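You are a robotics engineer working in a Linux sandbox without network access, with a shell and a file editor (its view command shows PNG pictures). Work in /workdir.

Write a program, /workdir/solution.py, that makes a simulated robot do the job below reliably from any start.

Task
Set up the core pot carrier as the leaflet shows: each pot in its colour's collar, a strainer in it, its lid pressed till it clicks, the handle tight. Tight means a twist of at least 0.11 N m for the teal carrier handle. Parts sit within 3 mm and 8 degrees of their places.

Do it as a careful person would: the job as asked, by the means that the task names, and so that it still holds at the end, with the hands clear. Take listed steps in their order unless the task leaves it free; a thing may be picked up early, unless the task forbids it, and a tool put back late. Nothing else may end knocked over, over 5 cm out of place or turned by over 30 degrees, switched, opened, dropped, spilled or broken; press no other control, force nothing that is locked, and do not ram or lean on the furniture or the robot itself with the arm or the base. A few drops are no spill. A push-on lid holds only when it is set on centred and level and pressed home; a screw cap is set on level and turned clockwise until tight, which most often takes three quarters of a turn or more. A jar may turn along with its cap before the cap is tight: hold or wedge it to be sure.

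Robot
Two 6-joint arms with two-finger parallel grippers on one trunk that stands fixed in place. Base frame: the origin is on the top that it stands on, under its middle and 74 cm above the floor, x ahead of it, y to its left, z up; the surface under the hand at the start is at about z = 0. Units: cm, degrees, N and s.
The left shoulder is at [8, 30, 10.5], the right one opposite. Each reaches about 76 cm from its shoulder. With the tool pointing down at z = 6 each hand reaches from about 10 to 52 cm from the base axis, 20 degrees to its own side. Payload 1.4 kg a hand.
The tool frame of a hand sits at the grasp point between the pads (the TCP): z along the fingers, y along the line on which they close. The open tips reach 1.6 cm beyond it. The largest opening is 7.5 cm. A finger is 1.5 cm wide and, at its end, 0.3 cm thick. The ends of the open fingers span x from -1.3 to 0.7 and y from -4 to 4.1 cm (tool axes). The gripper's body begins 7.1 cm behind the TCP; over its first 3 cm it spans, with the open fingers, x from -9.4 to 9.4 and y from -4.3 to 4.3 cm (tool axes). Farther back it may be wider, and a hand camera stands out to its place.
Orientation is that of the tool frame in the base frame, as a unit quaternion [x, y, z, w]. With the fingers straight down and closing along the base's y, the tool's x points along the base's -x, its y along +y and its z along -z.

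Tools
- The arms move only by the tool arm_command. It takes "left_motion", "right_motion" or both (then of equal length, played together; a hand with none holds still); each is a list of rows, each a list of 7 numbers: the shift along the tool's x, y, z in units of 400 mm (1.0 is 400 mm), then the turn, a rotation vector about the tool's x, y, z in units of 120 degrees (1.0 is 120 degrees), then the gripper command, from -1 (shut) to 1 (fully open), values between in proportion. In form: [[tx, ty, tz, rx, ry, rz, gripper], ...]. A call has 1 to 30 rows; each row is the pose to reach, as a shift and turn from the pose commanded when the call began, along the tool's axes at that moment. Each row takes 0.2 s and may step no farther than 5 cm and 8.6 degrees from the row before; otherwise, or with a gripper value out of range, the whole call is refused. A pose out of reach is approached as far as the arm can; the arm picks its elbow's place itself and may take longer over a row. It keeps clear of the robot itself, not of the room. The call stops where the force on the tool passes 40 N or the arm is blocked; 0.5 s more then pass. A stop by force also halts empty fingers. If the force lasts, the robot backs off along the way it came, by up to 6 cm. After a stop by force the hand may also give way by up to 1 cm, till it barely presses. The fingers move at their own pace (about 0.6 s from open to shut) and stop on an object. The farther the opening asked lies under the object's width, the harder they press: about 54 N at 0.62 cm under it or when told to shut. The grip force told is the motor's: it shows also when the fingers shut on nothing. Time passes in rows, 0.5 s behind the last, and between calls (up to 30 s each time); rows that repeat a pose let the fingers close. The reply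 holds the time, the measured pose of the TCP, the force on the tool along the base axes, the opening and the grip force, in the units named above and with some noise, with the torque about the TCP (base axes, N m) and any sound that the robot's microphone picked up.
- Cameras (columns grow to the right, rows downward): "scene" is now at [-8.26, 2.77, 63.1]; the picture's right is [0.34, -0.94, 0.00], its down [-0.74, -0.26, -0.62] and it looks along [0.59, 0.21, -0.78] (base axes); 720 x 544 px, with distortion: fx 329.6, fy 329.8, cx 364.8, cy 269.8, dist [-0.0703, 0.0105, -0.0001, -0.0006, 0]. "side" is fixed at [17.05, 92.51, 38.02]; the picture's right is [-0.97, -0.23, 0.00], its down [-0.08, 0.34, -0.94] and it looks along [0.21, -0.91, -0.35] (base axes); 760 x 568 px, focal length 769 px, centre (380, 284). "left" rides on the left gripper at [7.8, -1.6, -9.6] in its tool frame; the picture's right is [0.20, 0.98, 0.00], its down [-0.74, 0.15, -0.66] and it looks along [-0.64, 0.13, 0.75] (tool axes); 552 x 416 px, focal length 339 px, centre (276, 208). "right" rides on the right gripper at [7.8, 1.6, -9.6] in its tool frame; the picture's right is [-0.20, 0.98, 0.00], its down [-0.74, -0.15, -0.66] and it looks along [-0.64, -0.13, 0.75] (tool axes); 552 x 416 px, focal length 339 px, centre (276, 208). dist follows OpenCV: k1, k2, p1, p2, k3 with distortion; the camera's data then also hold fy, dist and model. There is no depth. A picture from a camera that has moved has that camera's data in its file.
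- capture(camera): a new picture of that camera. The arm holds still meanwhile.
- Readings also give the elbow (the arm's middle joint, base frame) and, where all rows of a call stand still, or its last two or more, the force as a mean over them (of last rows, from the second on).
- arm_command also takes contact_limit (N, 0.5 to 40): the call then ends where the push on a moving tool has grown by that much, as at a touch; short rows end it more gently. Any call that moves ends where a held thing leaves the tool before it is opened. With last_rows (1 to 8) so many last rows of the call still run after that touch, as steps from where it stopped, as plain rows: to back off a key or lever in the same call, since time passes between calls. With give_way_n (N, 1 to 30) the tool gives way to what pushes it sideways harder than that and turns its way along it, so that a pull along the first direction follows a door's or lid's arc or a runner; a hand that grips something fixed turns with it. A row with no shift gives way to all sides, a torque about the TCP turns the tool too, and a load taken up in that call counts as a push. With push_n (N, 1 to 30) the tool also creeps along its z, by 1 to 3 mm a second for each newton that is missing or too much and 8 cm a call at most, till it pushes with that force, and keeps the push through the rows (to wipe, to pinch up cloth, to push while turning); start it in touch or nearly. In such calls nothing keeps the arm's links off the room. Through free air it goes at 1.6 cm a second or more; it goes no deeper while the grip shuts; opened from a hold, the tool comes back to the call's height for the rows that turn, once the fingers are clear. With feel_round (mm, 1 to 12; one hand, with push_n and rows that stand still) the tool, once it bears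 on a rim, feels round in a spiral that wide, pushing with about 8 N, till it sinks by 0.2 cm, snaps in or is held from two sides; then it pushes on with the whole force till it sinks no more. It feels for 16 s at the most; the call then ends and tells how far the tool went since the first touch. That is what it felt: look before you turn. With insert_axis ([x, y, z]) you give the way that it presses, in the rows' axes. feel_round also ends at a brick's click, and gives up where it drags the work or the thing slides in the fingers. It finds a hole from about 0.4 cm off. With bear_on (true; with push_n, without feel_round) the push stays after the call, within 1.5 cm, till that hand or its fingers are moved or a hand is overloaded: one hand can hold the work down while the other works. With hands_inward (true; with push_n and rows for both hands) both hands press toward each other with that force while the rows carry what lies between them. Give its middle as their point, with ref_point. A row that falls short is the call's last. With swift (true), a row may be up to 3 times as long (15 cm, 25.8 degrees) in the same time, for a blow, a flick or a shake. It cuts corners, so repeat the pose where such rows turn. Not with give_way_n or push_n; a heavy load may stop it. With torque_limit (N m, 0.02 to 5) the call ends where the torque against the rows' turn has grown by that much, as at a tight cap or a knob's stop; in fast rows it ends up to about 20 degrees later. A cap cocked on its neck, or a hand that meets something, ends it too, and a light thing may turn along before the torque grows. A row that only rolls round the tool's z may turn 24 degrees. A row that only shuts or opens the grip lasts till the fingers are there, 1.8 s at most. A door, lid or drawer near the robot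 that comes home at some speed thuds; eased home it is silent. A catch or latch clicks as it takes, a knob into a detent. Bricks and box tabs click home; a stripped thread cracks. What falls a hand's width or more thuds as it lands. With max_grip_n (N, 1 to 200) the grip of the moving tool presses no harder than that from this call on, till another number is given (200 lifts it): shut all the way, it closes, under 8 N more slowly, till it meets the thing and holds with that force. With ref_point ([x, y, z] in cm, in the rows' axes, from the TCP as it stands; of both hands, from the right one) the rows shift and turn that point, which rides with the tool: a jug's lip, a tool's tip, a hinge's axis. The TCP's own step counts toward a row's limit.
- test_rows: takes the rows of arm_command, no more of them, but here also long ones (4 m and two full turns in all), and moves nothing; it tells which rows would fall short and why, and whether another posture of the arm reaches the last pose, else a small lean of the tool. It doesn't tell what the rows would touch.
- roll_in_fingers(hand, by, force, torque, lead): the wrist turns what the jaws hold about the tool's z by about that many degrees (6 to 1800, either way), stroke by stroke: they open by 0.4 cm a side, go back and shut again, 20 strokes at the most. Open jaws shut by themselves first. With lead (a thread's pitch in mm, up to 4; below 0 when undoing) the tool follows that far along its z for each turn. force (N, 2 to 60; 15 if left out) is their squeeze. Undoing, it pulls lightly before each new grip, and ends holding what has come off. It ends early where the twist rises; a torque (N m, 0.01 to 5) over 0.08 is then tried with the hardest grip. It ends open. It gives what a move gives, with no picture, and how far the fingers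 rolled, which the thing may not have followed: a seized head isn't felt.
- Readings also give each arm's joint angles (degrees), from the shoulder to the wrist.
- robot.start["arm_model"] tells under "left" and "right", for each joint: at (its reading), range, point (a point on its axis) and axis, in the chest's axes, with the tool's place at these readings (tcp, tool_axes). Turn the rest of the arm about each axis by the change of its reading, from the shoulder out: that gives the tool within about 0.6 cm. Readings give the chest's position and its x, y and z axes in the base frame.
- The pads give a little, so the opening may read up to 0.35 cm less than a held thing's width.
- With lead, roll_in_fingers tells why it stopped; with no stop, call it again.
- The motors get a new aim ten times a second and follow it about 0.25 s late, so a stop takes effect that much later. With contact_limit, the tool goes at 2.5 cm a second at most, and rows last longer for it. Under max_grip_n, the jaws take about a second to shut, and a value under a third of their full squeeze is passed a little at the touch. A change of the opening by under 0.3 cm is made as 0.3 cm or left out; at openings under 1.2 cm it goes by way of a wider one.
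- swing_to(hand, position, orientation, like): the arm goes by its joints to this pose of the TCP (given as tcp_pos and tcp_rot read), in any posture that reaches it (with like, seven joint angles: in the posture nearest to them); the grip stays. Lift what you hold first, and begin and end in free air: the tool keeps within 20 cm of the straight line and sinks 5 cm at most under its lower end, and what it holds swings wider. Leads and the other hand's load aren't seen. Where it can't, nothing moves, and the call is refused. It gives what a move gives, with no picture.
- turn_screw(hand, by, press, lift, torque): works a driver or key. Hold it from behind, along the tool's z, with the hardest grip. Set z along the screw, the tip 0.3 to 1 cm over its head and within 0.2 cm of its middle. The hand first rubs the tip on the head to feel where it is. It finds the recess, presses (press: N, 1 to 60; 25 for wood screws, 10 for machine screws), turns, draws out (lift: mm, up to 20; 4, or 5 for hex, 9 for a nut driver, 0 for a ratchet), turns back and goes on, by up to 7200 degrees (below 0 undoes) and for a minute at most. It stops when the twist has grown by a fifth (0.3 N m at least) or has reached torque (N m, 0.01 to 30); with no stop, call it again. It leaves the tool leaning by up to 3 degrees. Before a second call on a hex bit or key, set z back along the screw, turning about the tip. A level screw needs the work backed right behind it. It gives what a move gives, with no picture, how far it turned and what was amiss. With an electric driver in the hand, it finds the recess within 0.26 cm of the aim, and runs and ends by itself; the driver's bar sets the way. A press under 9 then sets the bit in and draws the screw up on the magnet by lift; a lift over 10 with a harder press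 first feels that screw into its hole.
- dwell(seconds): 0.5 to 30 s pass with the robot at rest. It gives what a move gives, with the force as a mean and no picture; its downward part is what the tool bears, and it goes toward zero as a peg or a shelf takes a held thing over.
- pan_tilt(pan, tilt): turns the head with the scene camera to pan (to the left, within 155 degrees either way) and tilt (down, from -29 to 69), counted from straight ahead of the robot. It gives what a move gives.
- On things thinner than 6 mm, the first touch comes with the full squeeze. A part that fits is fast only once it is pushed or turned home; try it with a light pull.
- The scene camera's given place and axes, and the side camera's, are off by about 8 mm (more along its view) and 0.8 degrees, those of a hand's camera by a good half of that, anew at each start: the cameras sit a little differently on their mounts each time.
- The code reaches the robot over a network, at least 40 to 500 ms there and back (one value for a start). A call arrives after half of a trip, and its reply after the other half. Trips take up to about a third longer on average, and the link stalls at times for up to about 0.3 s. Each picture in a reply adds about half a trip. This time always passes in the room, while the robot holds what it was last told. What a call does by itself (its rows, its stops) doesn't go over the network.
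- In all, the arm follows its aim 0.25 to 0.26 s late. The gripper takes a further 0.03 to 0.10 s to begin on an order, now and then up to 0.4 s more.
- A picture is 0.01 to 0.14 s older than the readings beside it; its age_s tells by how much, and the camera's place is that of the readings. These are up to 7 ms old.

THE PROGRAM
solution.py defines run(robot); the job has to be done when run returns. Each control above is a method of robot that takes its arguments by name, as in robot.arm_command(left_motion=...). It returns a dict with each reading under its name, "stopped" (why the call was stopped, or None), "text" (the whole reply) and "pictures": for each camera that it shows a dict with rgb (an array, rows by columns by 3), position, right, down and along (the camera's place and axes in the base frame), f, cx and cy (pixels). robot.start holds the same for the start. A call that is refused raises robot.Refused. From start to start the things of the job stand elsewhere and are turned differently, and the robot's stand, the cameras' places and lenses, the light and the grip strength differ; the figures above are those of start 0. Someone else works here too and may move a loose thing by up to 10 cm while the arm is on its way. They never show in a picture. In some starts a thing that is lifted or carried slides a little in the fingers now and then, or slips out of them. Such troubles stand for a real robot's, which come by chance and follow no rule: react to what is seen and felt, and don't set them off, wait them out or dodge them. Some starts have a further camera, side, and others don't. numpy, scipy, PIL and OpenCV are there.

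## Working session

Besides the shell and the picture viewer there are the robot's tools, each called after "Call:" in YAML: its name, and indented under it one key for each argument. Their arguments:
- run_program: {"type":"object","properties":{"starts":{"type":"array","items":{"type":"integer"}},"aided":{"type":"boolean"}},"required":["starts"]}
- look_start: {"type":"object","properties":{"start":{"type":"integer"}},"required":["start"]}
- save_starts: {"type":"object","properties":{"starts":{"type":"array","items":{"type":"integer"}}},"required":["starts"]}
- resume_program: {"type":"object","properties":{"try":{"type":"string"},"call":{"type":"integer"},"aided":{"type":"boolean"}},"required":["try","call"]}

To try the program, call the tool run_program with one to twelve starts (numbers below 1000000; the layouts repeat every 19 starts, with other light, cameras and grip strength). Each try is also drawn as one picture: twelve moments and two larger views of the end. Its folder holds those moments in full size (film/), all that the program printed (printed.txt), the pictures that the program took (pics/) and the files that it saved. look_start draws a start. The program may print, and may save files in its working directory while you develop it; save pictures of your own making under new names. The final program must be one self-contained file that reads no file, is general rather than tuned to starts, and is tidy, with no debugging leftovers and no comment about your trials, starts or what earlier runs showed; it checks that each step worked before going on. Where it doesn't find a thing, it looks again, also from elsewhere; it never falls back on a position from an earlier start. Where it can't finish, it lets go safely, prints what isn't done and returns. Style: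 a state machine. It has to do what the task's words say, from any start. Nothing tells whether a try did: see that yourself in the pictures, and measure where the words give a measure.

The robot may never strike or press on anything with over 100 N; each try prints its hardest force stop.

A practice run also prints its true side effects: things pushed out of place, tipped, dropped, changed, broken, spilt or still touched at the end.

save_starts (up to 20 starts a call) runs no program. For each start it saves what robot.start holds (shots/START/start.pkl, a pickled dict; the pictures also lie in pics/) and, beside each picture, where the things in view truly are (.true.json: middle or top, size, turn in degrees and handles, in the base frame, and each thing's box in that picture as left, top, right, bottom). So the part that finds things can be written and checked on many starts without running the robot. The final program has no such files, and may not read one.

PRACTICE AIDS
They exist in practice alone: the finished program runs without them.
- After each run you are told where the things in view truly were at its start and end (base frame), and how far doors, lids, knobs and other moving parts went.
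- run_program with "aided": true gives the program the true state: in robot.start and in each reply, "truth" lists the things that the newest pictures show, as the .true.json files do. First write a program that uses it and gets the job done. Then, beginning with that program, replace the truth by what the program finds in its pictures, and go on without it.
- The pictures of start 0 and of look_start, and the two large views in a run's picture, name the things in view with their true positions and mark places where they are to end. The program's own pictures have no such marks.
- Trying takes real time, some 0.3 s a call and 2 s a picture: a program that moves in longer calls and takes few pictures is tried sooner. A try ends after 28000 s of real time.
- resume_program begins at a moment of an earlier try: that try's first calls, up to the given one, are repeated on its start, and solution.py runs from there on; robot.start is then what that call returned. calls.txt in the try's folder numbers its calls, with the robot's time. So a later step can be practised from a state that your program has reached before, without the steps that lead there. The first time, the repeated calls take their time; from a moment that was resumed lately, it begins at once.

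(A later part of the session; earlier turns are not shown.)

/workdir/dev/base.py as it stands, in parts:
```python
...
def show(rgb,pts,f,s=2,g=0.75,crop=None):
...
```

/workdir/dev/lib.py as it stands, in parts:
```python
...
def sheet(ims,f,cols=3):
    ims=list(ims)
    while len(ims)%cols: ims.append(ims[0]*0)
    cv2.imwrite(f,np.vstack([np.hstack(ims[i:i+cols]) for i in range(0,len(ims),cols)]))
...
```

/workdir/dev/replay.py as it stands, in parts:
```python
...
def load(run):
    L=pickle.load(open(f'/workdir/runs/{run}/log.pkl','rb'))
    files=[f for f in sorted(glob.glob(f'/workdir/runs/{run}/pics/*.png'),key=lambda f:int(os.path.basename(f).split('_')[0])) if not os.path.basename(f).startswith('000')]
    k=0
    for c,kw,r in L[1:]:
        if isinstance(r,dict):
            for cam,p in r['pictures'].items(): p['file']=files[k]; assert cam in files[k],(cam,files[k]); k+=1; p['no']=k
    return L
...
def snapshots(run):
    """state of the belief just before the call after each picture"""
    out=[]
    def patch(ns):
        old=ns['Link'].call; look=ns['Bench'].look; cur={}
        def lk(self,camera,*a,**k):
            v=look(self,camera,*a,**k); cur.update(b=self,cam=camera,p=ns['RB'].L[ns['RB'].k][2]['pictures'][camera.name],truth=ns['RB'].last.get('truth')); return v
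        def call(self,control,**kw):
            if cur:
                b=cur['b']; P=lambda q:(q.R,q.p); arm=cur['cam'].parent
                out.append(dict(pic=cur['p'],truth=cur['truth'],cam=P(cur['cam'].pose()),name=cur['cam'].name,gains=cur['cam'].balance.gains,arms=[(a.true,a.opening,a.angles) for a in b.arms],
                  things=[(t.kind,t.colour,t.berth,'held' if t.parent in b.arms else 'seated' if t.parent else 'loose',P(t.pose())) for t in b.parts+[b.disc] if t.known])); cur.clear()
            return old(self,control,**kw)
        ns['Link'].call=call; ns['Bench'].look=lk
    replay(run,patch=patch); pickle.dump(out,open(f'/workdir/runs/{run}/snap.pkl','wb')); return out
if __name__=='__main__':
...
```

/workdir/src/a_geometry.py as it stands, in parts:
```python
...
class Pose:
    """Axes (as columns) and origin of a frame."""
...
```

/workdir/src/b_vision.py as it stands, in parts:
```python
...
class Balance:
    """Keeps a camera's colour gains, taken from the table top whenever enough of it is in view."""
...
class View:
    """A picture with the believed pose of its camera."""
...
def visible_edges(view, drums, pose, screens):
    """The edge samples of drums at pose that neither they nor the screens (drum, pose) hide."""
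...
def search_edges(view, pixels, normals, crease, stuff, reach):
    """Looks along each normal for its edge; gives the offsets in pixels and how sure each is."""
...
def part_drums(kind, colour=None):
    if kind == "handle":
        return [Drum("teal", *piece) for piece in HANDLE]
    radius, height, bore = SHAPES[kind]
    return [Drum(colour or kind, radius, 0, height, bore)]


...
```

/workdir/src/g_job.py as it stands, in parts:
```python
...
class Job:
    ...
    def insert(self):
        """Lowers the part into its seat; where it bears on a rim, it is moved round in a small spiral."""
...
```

```bash
cd /workdir && for r in 012 013 014; do echo == $r; grep -v "ok \|pic" runs/${r}_start9/notes.txt | cut -c1-150 | tail -62; done
```

```text
== 012
      at -59.880467098507765
  #63 t415.8 arm r n6 [ 26.79 -20.16   8.63] F [0.2 0.1 7.2] Tz 0.06 w 2.5 g 21.4   
      at -74.88735038766619
  #64 t417.7 arm r n6 [ 26.78 -20.17   8.64] F [0.8 0.8 6.6] Tz 0.05 w 2.47 g 21.3   
      at -89.95154218596481
  #65 t419.7 arm r n6 [ 26.79 -20.2    8.65] F [0.6 1.2 6.9] Tz 0.02 w 2.47 g 21.0   
      at -105.00156109065313
  #66 t421.6 arm r n6 [ 26.77 -20.18   8.65] F [2.6 0.4 7.7] Tz 0.04 w 2.47 g 21.6   
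      at -120.0810049213791
   turned -120.0810049213791
  #67 t422.9 arm r n3 [ 26.75 -20.15   8.67] F [-1.8 -0.6  0.1] Tz 0.02 w 2.47 g 21.5   
  #68 t424.4 arm r n2 [ 26.75 -20.15   8.68] F [-1.2 -0.1 -1.1] Tz -0.02 w 3.98 g 0.0   
  #69 t428.4 arm r n16 [ 26.5  -20.19   8.8 ] F [ 1.2  0.6 -0.3] Tz -0.01 w 3.98 g 0.0   
   disc yaw -161.6358833600559 handle [-0.03 -0.04  1.36] 0.23427241992666561
  #71 t429.9 arm r n2 [ 26.64 -20.28   8.77] F [ 0.4 -0.9 -0.8] Tz -0.02 w 3.98 g 0.1   
  #72 t431.9 arm r n2 [ 26.77 -20.21   8.8 ] F [-1.9 -0.6  0.7] Tz 0.02 w 2.47 g 21.4   
  #73 t433.8 arm r n6 [ 26.73 -20.21   8.7 ] F [-0.4  0.9  7.6] Tz 0.06 w 2.5 g 22.0   
      at -14.720202349416269
  #74 t435.7 arm r n6 [ 26.72 -20.19   8.69] F [-0.6 -0.4  6.8] Tz 0.04 w 2.5 g 21.3   
      at -29.74858365745908
  #75 t437.6 arm r n6 [ 26.75 -20.16   8.68] F [-0.4  0.1  7.1] Tz 0.07 w 2.5 g 21.8   
      at -44.78855047324711
  #76 t439.6 arm r n6 [ 26.75 -20.17   8.67] F [-0.4  0.2  6.7] Tz 0.05 w 2.47 g 21.4   
      at -59.62961613646608
  #77 t441.5 arm r n6 [ 26.74 -20.16   8.65] F [0.7 1.1 7. ] Tz 0.04 w 2.47 g 21.5   
      at -75.00324839678923
  #78 t443.4 arm r n6 [ 26.74 -20.16   8.66] F [1.7 0.5 6.4] Tz 0.04 w 2.47 g 21.0   
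      at -89.83813221685307
  #79 t445.3 arm r n6 [ 26.74 -20.13   8.65] F [1.3 0.4 7.7] Tz 0.06 w 2.47 g 21.3   
      at -104.88847280267348
  #80 t447.2 arm r n6 [ 26.74 -20.1    8.64] F [ 1.  -1.1  6.9] Tz 0.07 w 2.47 g 20.9   
      at -119.60811408556602
   turned -119.60811408556602
  #81 t448.6 arm r n3 [ 26.71 -20.15   8.68] F [-2.2 -0.7  0. ] Tz -0.05 w 2.47 g 21.2   
  #82 t449.9 arm r n2 [ 26.7  -20.1    8.68] F [-1.1  0.   0. ] Tz 0.02 w 3.96 g 0.0   
  #83 t453.8 arm r n16 [ 26.57 -20.14   8.68] F [-0.7 -0.2 -0.6] Tz -0.05 w 3.96 g 0.0   
   disc yaw -161.69575869347534 handle [-0.03 -0.04  1.32] 0.25119305410096676
  #85 t455.4 arm r n2 [ 26.78 -20.19   8.64] F [-0.5 -0.4  0.1] Tz 0.01 w 3.96 g 0.1   
  #86 t457.3 arm r n2 [ 26.78 -20.24   8.62] F [0.3 0.3 0.7] Tz -0.01 w 2.5 g 21.3   
  #87 t459.2 arm r n6 [ 26.75 -20.22   8.5 ] F [-1.3 -1.1  6. ] Tz 0.02 w 2.52 g 22.3   
      at -14.721597481991381
  #88 t461.2 arm r n6 [ 26.74 -20.18   8.49] F [-2.1 -0.9  4.7] Tz 0.0 w 2.52 g 21.8   
      at -30.00271123966226
  #89 t463.1 arm r n6 [ 26.72 -20.17   8.48] F [-0.8 -0.9  5.7] Tz 0.02 w 2.52 g 22.1   
      at -44.67009395300187
  #90 t465.0 arm r n6 [ 26.72 -20.15   8.47] F [-2.  -0.8  4.7] Tz 0.01 w 2.52 g 22.4   
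      at -59.87890713479442
  #91 t467.0 arm r n6 [ 26.72 -20.18   8.47] F [1.6 0.5 7. ] Tz 0.05 w 2.5 g 21.6   
      at -74.64774461829812
  #92 t468.9 arm r n6 [ 26.7  -20.14   8.47] F [2.4 0.2 7.5] Tz 0.03 w 2.5 g 21.4   
      at -89.95427564721281
  #93 t470.8 arm r n6 [ 26.72 -20.15   8.45] F [1.6 0.6 6.1] Tz 0.05 w 2.5 g 21.1   
      at -104.66518902721461
  #94 t472.8 arm r n6 [ 26.71 -20.18   8.45] F [0.2 2.1 5.5] Tz 0.06 w 2.52 g 22.2   
      at -120.09248220226937
   turned -120.09248220226937
  #95 t474.1 arm r n3 [ 26.64 -20.08   8.49] F [-2.6 -2.5 -1. ] Tz 0.0 w 2.5 g 21.2   
  #96 t475.4 arm r n2 [ 26.67 -20.08   8.5 ] F [-0.7 -0.6 -0.3] Tz 0.03 w 4.01 g 0.0   
  #97 t479.6 arm r n17 [ 26.57 -20.13   8.65] F [ 1.1  0.3 -0.6] Tz 0.0 w 4.01 g 0.1   
   disc yaw -161.6475193233797 handle [-0.03 -0.04  1.29] 0.2478627388172044
  #99 t481.6 arm r n4 [ 26.52 -20.06  12.69] F [-0.4 -0.6 -0.6] Tz 0.02 w 4.01 g 0.2   
  #100 t485.5 arm r n16 [ 18.44 -20.67  11.99] F [-0.1  0.6  0. ] Tz 0.05 w 7.39 g 0.1   
== 013
      at -58.458060973571676
  #50 t570.5 arm r n6 [ 26.67 -20.27   8.42] F [1.5 1.  6.7] Tz 0.25 w 2.5 g 21.8   
      at -73.01788201448758
  #51 t572.5 arm r n6 [ 26.71 -20.22   8.36] F [0.4 0.4 5.4] Tz 0.19 w 2.47 g 21.3   
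      at -88.35550718221661
  #52 t574.4 arm r n6 [ 26.93 -20.25   8.35] F [3.1 0.9 4.9] Tz 0.2 w 2.5 g 21.4   
      at -103.62030414705795
  #53 t576.4 arm r n6 [ 26.81 -20.17   8.31] F [ 2.  -0.2  5.1] Tz 0.3 w 2.5 g 21.8   
      at -118.0790909228501
   turned -118.0790909228501
  #54 t577.8 arm r n3 [ 26.73 -20.07   8.34] F [-1.4 -1.2 -0.2] Tz 0.11 w 2.5 g 21.1   
  #55 t579.1 arm r n2 [ 26.75 -20.     8.39] F [-1.2  0.2 -1.6] Tz 0.04 w 3.98 g 0.0   
  #56 t583.0 arm r n16 [ 26.52 -20.15   8.71] F [0.6 0.6 0.7] Tz -0.01 w 3.98 g 0.0   
   disc yaw -162.97057669884023 handle [-0.02 -0.03  1.23] 0.1760315407644471
  #58 t584.7 arm r n2 [ 26.55 -20.06   8.66] F [0.3 0.1 1.4] Tz 0.03 w 3.98 g 0.1   
  #59 t586.7 arm r n2 [ 26.73 -20.05   8.65] F [-0.6 -0.1  1.2] Tz -0.03 w 2.47 g 21.0   
  #60 t588.6 arm r n6 [ 26.71 -20.34   8.61] F [-1.9 -0.3  5.9] Tz 0.25 w 2.5 g 23.1   
      at -12.987888244282033
  #61 t590.6 arm r n6 [ 26.62 -20.41   8.51] F [-1.6  0.3  6.4] Tz 0.3 w 2.5 g 22.9   
      at -27.98332933731274
  #62 t592.5 arm r n6 [ 26.55 -20.33   8.47] F [-0.4 -0.4  5.8] Tz 0.24 w 2.47 g 21.9   
      at -43.43604511878786
  #63 t594.4 arm r n6 [ 26.58 -20.26   8.48] F [-0.5 -0.5  4.4] Tz 0.27 w 2.5 g 22.9   
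      at -58.20841467982467
  #64 t596.4 arm r n6 [ 26.51 -20.23   8.47] F [1.2 0.2 6.3] Tz 0.36 w 2.5 g 22.5   
      at -72.90244745914383
  #65 t598.3 arm r n6 [ 26.77 -20.17   8.48] F [1.1 0.3 6.4] Tz 0.22 w 2.47 g 20.8   
      at -88.4684537223677
  #66 t600.2 arm r n6 [ 26.98 -20.21   8.47] F [ 1.8 -0.3  7.6] Tz 0.29 w 2.5 g 22.8   
      at -102.81023580095604
  #67 t602.1 arm r n6 [ 26.74 -20.13   8.45] F [ 0.6 -0.1  5.8] Tz 0.33 w 2.5 g 22.7   
      at -117.47316482303404
   turned -117.47316482303404
  #68 t603.5 arm r n3 [ 26.61 -20.08   8.52] F [-1.5 -1.3 -1.1] Tz 0.06 w 2.5 g 23.0   
  #69 t604.8 arm r n2 [ 26.65 -20.08   8.53] F [-1.  -0.2 -0.5] Tz 0.04 w 4.01 g 0.0   
  #70 t608.8 arm r n16 [ 26.48 -20.16   8.65] F [0.2 0.6 0.1] Tz -0.02 w 4.01 g 0.1   
   disc yaw -163.1038695027536 handle [-0.02 -0.03  1.23] 0.17470464844004413
  #72 t610.3 arm r n2 [ 26.57 -20.23   8.64] F [ 1.   0.4 -0.4] Tz 0.03 w 4.01 g 0.1   
  #73 t612.2 arm r n2 [ 26.7  -20.15   8.59] F [-0.5 -0.3 -0.2] Tz -0.02 w 2.47 g 20.6   
  #74 t614.2 arm r n6 [ 26.67 -20.36   8.5 ] F [-0.9 -0.8  4.1] Tz 0.25 w 2.5 g 22.8   
      at -12.831114291500029
  #75 t616.1 arm r n6 [ 26.6  -20.38   8.47] F [-1.9 -1.   5.1] Tz 0.31 w 2.5 g 22.2   
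      at -27.78122105572902
  #76 t618.0 arm r n6 [ 26.44 -20.42   8.45] F [-0.9 -1.7  4.1] Tz 0.22 w 2.47 g 21.3   
      at -43.53159803701783
  #77 t619.9 arm r n6 [ 26.5  -20.29   8.44] F [-0.1  0.3  5.2] Tz 0.22 w 2.5 g 21.8   
      at -58.45901375765811
  #78 t621.9 arm r n6 [ 26.45 -20.23   8.42] F [ 0.2 -0.2  6.4] Tz 0.32 w 2.5 g 22.1   
      at -72.91032812529984
  #79 t623.8 arm r n6 [ 26.44 -20.13   8.49] F [ 0.1 -0.1  5. ] Tz 0.19 w 2.47 g 21.0   
      at -88.46622045889532
  #80 t625.8 arm r n6 [ 26.57 -20.13   8.5 ] F [1.3 0.6 6. ] Tz 0.22 w 2.5 g 22.8   
      at -103.2728190924872
  #81 t627.7 arm r n6 [ 26.77 -20.17   8.48] F [-0.2 -1.1  5.6] Tz 0.31 w 2.5 g 22.5   
      at -117.47181406826093
   turned -117.47181406826093
  #82 t629.0 arm r n3 [ 26.72 -20.07   8.53] F [-0.1 -0.8 -0.3] Tz 0.07 w 2.5 g 22.3   
  #83 t630.3 arm r n2 [ 26.63 -20.03   8.51] F [-0.9 -1.6 -0.4] Tz 0.0 w 3.98 g 0.0   
  #84 t634.3 arm r n16 [ 26.5  -20.06   8.67] F [0.3 1.5 0. ] Tz -0.01 w 3.98 g 0.0   
   disc yaw -163.07061556307542 handle [-0.02 -0.03  1.21] 0.15916864394009692
  #86 t636.4 arm r n4 [ 26.52 -19.93  12.55] F [-1.4 -1.9 -3.1] Tz -0.03 w 3.98 g 0.0   
  #87 t640.4 arm r n16 [ 18.42 -20.57  12.08] F [ 0.4 -0.3  1.3] Tz 0.01 w 7.49 g 0.0   
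== 014
  #8 t647.6 arm r n6 [ 26.43 -20.2    8.06] F [ 1.2 -1.3  8.3] Tz 0.42 w 2.47 g 31.7   
      at -72.09148141719683
  #9 t649.5 arm r n6 [ 26.74 -20.12   8.06] F [ 1.2 -0.9  4.3] Tz 0.23 w 2.47 g 30.5   
      at -88.22818989459473
  #10 t651.4 arm r n6 [ 26.75 -20.13   8.01] F [ 1.5 -1.   6.2] Tz 0.37 w 2.5 g 32.2   
      at -102.12240632097598
  #11 t653.3 arm r n6 [ 26.97 -20.25   8.03] F [ 1.6 -1.1  7.1] Tz 0.36 w 2.47 g 31.2   
      at -117.22368606648288
   turned -117.22368606648288
  #12 t654.7 arm r n3 [ 26.85 -20.11   8.21] F [-1.2 -1.6 -5.8] Tz 0.04 w 2.47 g 31.3   
  #13 t656.0 arm r n2 [ 26.54 -19.99   8.32] F [-1.8 -1.3 -2.5] Tz 0.0 w 3.98 g 0.0   
  #14 t660.0 arm r n16 [ 26.55 -20.16   8.74] F [1.  0.5 0.2] Tz -0.05 w 3.98 g 0.0   
   disc yaw -165.98346429415665 handle [-0.01 -0.01  1.26] 0.09045857316824794
  #16 t661.5 arm r n2 [ 26.43 -20.07   8.57] F [0.6 1.  0.1] Tz -0.01 w 3.98 g 0.0   
  #17 t662.8 arm r n2 [ 26.48 -20.04   8.58] F [0.7 0.4 0.5] Tz -0.04 w 2.42 g 53.5   
  #18 t665.0 arm r n7 [ 26.52 -20.11   8.38] F [-1.8  1.8 13.6] Tz 0.46 w 2.45 g 53.7   
      at -11.206067760423963
  #19 t666.9 arm r n6 [ 26.54 -20.02   8.33] F [-1.4  0.9 12. ] Tz 0.52 w 2.45 g 54.3   
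      at -26.253866691499866
  #20 t668.9 arm r n6 [ 26.59 -19.97   8.29] F [-1.1  0.6 15.4] Tz 0.21 w 2.45 g 54.1   
      at -42.80043751238878
  #21 t670.8 arm r n6 [ 26.59 -20.05   8.18] F [ 0.8 -0.8 13.4] Tz 0.45 w 2.47 g 53.8   
      at -56.77783820486761
  #22 t672.7 arm r n6 [ 26.53 -20.09   8.08] F [ 0.9  0.  12.8] Tz 0.47 w 2.45 g 54.3   
      at -71.39019115201421
  #23 t674.6 arm r n6 [ 26.75 -20.07   8.05] F [ 1.   0.1 12.5] Tz 0.71 w 2.5 g 53.9   
      at -85.12654527955442
  #24 t676.5 arm r n6 [ 26.81 -20.11   8.01] F [ 2.1 -1.  14. ] Tz 0.69 w 2.47 g 54.2   
      at -99.69754105356009
  #25 t678.4 arm r n6 [ 27.05 -20.25   8.  ] F [ 2.3 -1.7 14.1] Tz 0.49 w 2.5 g 53.8   
      at -116.14938039166816
   turned -116.14938039166816
  #26 t679.7 arm r n3 [ 26.95 -20.2    8.18] F [-1.4 -1.6 -5.9] Tz -0.04 w 2.47 g 54.6   
  #27 t681.1 arm r n2 [ 26.64 -20.04   8.22] F [-0.8  0.4 -1.2] Tz 0.01 w 3.96 g 0.1   
  #28 t685.0 arm r n16 [ 26.07 -19.85   8.8 ] F [-0.1  0.1  0.1] Tz -0.02 w 3.96 g 0.0   
   disc yaw -172.2757565246096 handle [-0.01 -0.02  1.23] 0.16697809320836646
  #30 t686.8 arm r n3 [ 26.4  -20.05   8.72] F [-1.1 -0.2  0.1] Tz 0.02 w 3.96 g 0.1   
  #31 t688.1 arm r n2 [ 26.54 -20.06   8.75] F [-0.8 -0.8  1. ] Tz 0.01 w 2.45 g 53.9   
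  #32 t690.2 arm r n7 [ 26.53 -20.08   8.37] F [-1.7  1.6 20.3] Tz 0.46 w 2.45 g 53.9   
      at -11.469448375498388
  #33 t692.1 arm r n6 [ 26.6  -19.98   8.26] F [-1.8  1.3 20.1] Tz 0.32 w 2.45 g 53.8   
      at -27.60338920265127
  #34 t694.0 arm r n6 [ 26.61 -20.04   8.09] F [-0.3  0.4 19.6] Tz 0.41 w 2.47 g 54.3   
      at -41.9316448663771
  #35 t695.9 arm r n6 [ 26.59 -20.07   7.95] F [-0.7 -0.6 16.4] Tz 0.45 w 2.47 g 53.7   
      at -56.16531492374273
  #36 t697.8 arm r n6 [ 26.46 -20.15   7.9 ] F [ 0.4 -1.1 18.8] Tz 0.82 w 2.5 g 54.3   
      at -69.52557800877344
  #37 t699.7 arm r n6 [ 26.61 -20.14   7.83] F [ 0.5 -0.2 17.6] Tz 0.56 w 2.47 g 53.5   
      at -85.82199396036299
  #38 t701.6 arm r n6 [ 26.82 -20.14   7.8 ] F [ 0.  -0.4 17.3] Tz 0.57 w 2.47 g 53.6   
      at -100.96812162400639
  #39 t703.6 arm r n6 [ 27.01 -20.29   7.81] F [ 0.  -1.7 16.8] Tz 0.41 w 2.5 g 53.4   
      at -116.51238256221887
   turned -116.51238256221887
  #40 t705.0 arm r n3 [ 26.24 -20.4    8.3 ] F [-0.8 -1.5 -7.1] Tz 0.01 w 2.5 g 53.6   
  #41 t706.3 arm r n2 [ 26.36 -20.04   8.77] F [-0.5 -0.7 -1.2] Tz -0.01 w 4.01 g 0.1   
  #42 t710.2 arm r n16 [ 26.21 -19.93   8.75] F [0.7 0.4 0.6] Tz -0.01 w 4.01 g 0.1   
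      BAD disc sup 0.22/338 chi 4 step [-0.56 -0.18  0.04] [-0.   0.  -1.9] at [ 26.45 -20.03   0.  ] tilt 0.0
   disc yaw -176.60013669067112 handle [-0.   -0.02  1.22] 0.18602840585328598
  #44 t712.3 arm r n4 [ 26.14 -20.01  12.83] F [ 0.5 -1.  -1. ] Tz -0.04 w 4.01 g 0.1   
  #45 t716.4 arm r n17 [ 17.17 -20.92  12.13] F [0.2 0.3 0.3] Tz -0.02 w 7.49 g 0.1   
```

```bash
cd /workdir && cat dev/t14.py; cat dev/t16.py | head -40; grep -n "def show" -A14 dev/base.py; cd dev && for r in 011_start9 011_start0 011_start4 011_start8; do ls ../runs/$r/snap.pkl 2>/dev/null; done
```

```text
# handle detection in the start pictures + dry planning of the handle's moves
import sys; sys.path.insert(0,'/workdir/dev')
from lib import *
ims=[]
for i in range(19):
    d=pickle.load(open(f'/workdir/shots/{i}/start.pkl','rb'))
    class Rb: start=d
    B=Bench(Rb); P=Planner(B); v=B.view(d['pictures']['scene'],B.scene); B.chart(v); t=time.time(); B.sweep(v); H=B.parts[-1]
    for a in B.arms: a.park=P.parking(a)
    print(i,'r disc %.0f'%min(span(a.chain.base,B.disc.pose().p) for a in B.arms),H.known,H.middle().round(1),'yaw %.0f tilt %.0f'%(bearing(H.pose().axis),H.tilt),end=' ')
    if not H.known: print(); continue
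    c=np.clip(v.project(H.middle()).astype(int),40,(680,504)); ims.append(show(d['pictures']['scene']['rgb'],[visible_edges(v,H.drums,H.pose(),())[1]],None,3,crop=(c[0]-40,c[1]-40,c[0]+40,c[1]+40)))
    for k,q in enumerate(B.parts[:-1]):
        q.put(B.disc,upright(at_height(collar_offset(COLOURS[k%6]),SEAT[q.kind])),FIXED); q.berth=COLOURS[k%6]
    H0=H.pose()
    for flip in (0,1):
        H.local=H0 if not flip else Pose(H0.R@about(0,180),H0((0,0,7.2))); t=time.time()
        for n in range(4):
            m=P.next_move(H,'middle',at_height(B.disc.pose().p,1.3))
            if not m: print('XX',end=''); break
            print('%s%.1f(%d/%d r%d)'%(m.arm.side[0],m.cost,angle_between(m.take.hand.axis,-UP)+.5,angle_between(m.leave.hand.axis,-UP)+.5,span(m.leave.part.p,m.arm.chain.base)),end='')
            if m.berth: print('s%d'%m.leave.stroke,end=''); break
            H.local=m.leave.part
        print(' %.1fs |'%(time.time()-t),end=' ')
    print()
sheet(ims,'/workdir/tmp/a.png',7)
import sys; sys.path.insert(0,'/workdir/dev')
from lib import *
ims=[]
for i in range(19):
    d=pickle.load(open(f'/workdir/shots/{i}/start.pkl','rb'))
    class Rb: start=d
    B=Bench(Rb); v=B.view(d['pictures']['scene'],B.scene); B.chart(v)
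    if not B.cloth or 'side' not in d['pictures']: print(i,B.cloth and (B.cloth[0].round(),round(B.cloth[1],1))); continue
    p=d['pictures']['side']
    class C: balance=Balance(); pose=staticmethod(lambda:campose(p))
    s=View(p,C); g=level_grid(B.cloth[0],16,0.4).reshape(-1,3); out=[]
    for z in range(0,16,1):
        q=g+z*UP; m=(v.sample(v.like('cloth'),v.project(q))>0.5)&(s.sample(s.like('cloth'),s.project(q))>0.5); out.append(round(float(np.sqrt(m.sum()*.16/np.pi)),1))
    print(i,B.cloth[0].round(),round(B.cloth[1],1),out)
    c=np.clip(s.project(B.cloth[0]).astype(int),100,(660,468)); ims.append(show(p['rgb'],[s.project(B.cloth[0]*(1,1,0)+np.arange(0,15,2)[:,None]*UP)],None,2,crop=(c[0]-100,c[1]-100,c[0]+100,c[1]+100)))
sheet(ims,'/workdir/tmp/a.png',4)
19:def show(rgb,pts,f,s=2,g=0.75,crop=None):
20-    im=(255*(rgb[...,::-1]/255.)**g).astype(np.uint8)
21-    im=cv2.resize(im,None,fx=s,fy=s,interpolation=cv2.INTER_CUBIC)
22-    cols=[(0,0,255),(0,255,0),(255,0,0),(0,255,255),(255,0,255),(255,255,0)]
23-    for k,P in enumerate(pts):
24-        for u,v in np.asarray(P).reshape(-1,2):
25-            if abs(u)<5000 and abs(v)<5000: cv2.circle(im,(int(round((u+.5)*s-.5)),int(round((v+.5)*s-.5))),1,cols[k%6],-1)
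26-    if crop: im=im[crop[1]*s:crop[3]*s,crop[0]*s:crop[2]*s]
27-    if f: cv2.imwrite(f,im)
28-    return im
```

```bash
cd /workdir && grep -v "^  #\|^    left\|^    right\|   known" runs/011_start8/notes.txt | cut -c1-200 | head -70
```

```text
SURVEY t0 None
   cpu 3.1
CHOOSE t12 None
CALIBRATE t12 None
      ok  disc sup 0.87/676 chi 5 step [-0.98 -2.79  0.55] [-3.1 -0.9  0.4] at [ 21.34 -23.85  -0.  ] tilt 0.0
CHOOSE t18 None
CALIBRATE t18 None
      ok  disc sup 0.88/714 chi 3 step [ 0.08  0.13 -0.29] [ 0.2 -0.1  0.1] at [ 21.03 -23.83   0.  ] tilt 0.0
CHOOSE t20 None
CALIBRATE t20 None
      ok  disc sup 0.92/718 chi 1 step [-0.13 -0.06 -0.01] [-0.1 -0.  -0.1] at [ 21.18 -23.79   0.  ] tilt 0.0
CHOOSE t23 None
CALIBRATE t23 None
CHOOSE t23 None
CALIBRATE t23 None
      ok  disc sup 0.85/670 chi 8 step [-0.31 -1.53 -0.64] [-3.7  3.3  2.1] at [ 21.61 -23.8    0.  ] tilt 0.0
CHOOSE t31 None
CALIBRATE t31 None
      ok  disc sup 0.91/668 chi 9 step [-0.09  0.48 -0.09] [ 0.4 -0.3 -0.1] at [ 22.38 -23.44  -0.  ] tilt 0.0
CHOOSE t37 None
EXAMINE t37 handle
CHOOSE t45 handle
APPROACH t45 handle right -> [  1.09 -60.36   1.32] cost 7.9 take [-80.   0. 118. 192.   4. -18.] lean 13 leave [-100.   19.  115.  190.   -6.   29.]
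      BAD handle sup 0.00/233 chi 0 step [0. 0. 0.] [0. 0. 0.] at [  9.19 -51.06   1.29] tilt 89.3
      BAD handle sup 0.00/233 chi 0 step [0. 0. 0.] [0. 0. 0.] at [  9.19 -51.06   1.29] tilt 89.3
      ok  handle sup 0.52/152 chi 3 step [ 0.12  0.11 -0.53] [-1.2  4.1 -0.7] at [  3.05 -39.48   1.06] tilt 86.1
EXAMINE t49 handle
CHOOSE t58 handle
EXAMINE t58 handle
CHOOSE t60 handle
EXAMINE t60 handle
CHOOSE t61 handle
EXAMINE t61 handle
CHOOSE t63 handle
EXAMINE t63 handle
CHOOSE t65 handle
EXAMINE t65 handle
CHOOSE t66 handle
EXAMINE t66 handle
CHOOSE t68 handle
EXAMINE t68 handle
CHOOSE t70 handle
EXAMINE t70 handle
CHOOSE t71 handle
EXAMINE t71 handle
CHOOSE t73 handle
EXAMINE t73 handle
CHOOSE t75 handle
EXAMINE t75 handle
CHOOSE t77 handle
EXAMINE t77 handle
CHOOSE t79 handle
EXAMINE t79 handle
CHOOSE t81 handle
EXAMINE t81 handle
CHOOSE t82 handle
EXAMINE t82 handle
CHOOSE t84 handle
FINISH t84 handle
END t90
```

```bash
cd /workdir/dev && for r in 011_start9 011_start0 011_start4 011_start8; do (timeout 280 python replay.py $r > /dev/null 2>&1; ls -la ../runs/$r/snap.pkl); done
cat > t17.py <<'E'
# handle edge samples: which ones hit
import sys; sys.path.insert(0,'/workdir/dev')
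from lib import *
ims=[]
def mkview(s):
    p=s['pic']; img=cv2.imread(p['file'])[...,::-1].copy()
    class C: 
        balance=Balance(); pose=staticmethod(lambda:Pose(*s['cam']))
    C.balance.gains=s['gains']
    return View(dict(p,rgb=img),C),img
for run,nos in (('011_start9',(8,9,10,11,13,14,15,17,24)),('011_start8',(7,8)),('011_start0',(8,9,10,13,14)),('011_start4',(8,9,10,13))):
    for s in pickle.load(open(f'/workdir/runs/{run}/snap.pkl','rb')):
        if s['pic']['no'] not in nos: continue
        H=[t for t in s['things'] if t[0]=='handle']
        if not H: continue
        v,img=mkview(s); pose=Pose(*H[0][4]); D=part_drums('handle')
        pts,pix,nrm,cr,st,w=visible_edges(v,D,pose,())
        if len(pts)<10: continue
        off,sure=search_edges(v,pix,nrm,cr,st,2); hit=(sure>0.5)&(abs(off)<1.2)
        c=np.clip(pix.mean(0).astype(int),70,(482,346))
        im=show(img,[pix[~hit],pix[hit]],None,3,crop=(c[0]-70,c[1]-70,c[0]+70,c[1]+70)); cv2.putText(im,'%s %d %.2f crease %.2f'%(run[4:],s['pic']['no'],hit.mean(),hit[cr].mean()),(4,14),0,0.5,(255,255,255)); ims.append(im)
sheet(ims,'/workdir/tmp/a.png',5)
E
python t17.py
```

```text
-rw-r--r-- 1 agent agent 202071 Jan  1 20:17 ../runs/011_start9/snap.pkl
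-rw-r--r-- 1 agent agent 275631 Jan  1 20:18 ../runs/011_start0/snap.pkl
-rw-r--r-- 1 agent agent 221007 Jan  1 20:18 ../runs/011_start4/snap.pkl
-rw-r--r-- 1 agent agent 144488 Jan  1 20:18 ../runs/011_start8/snap.pkl
```

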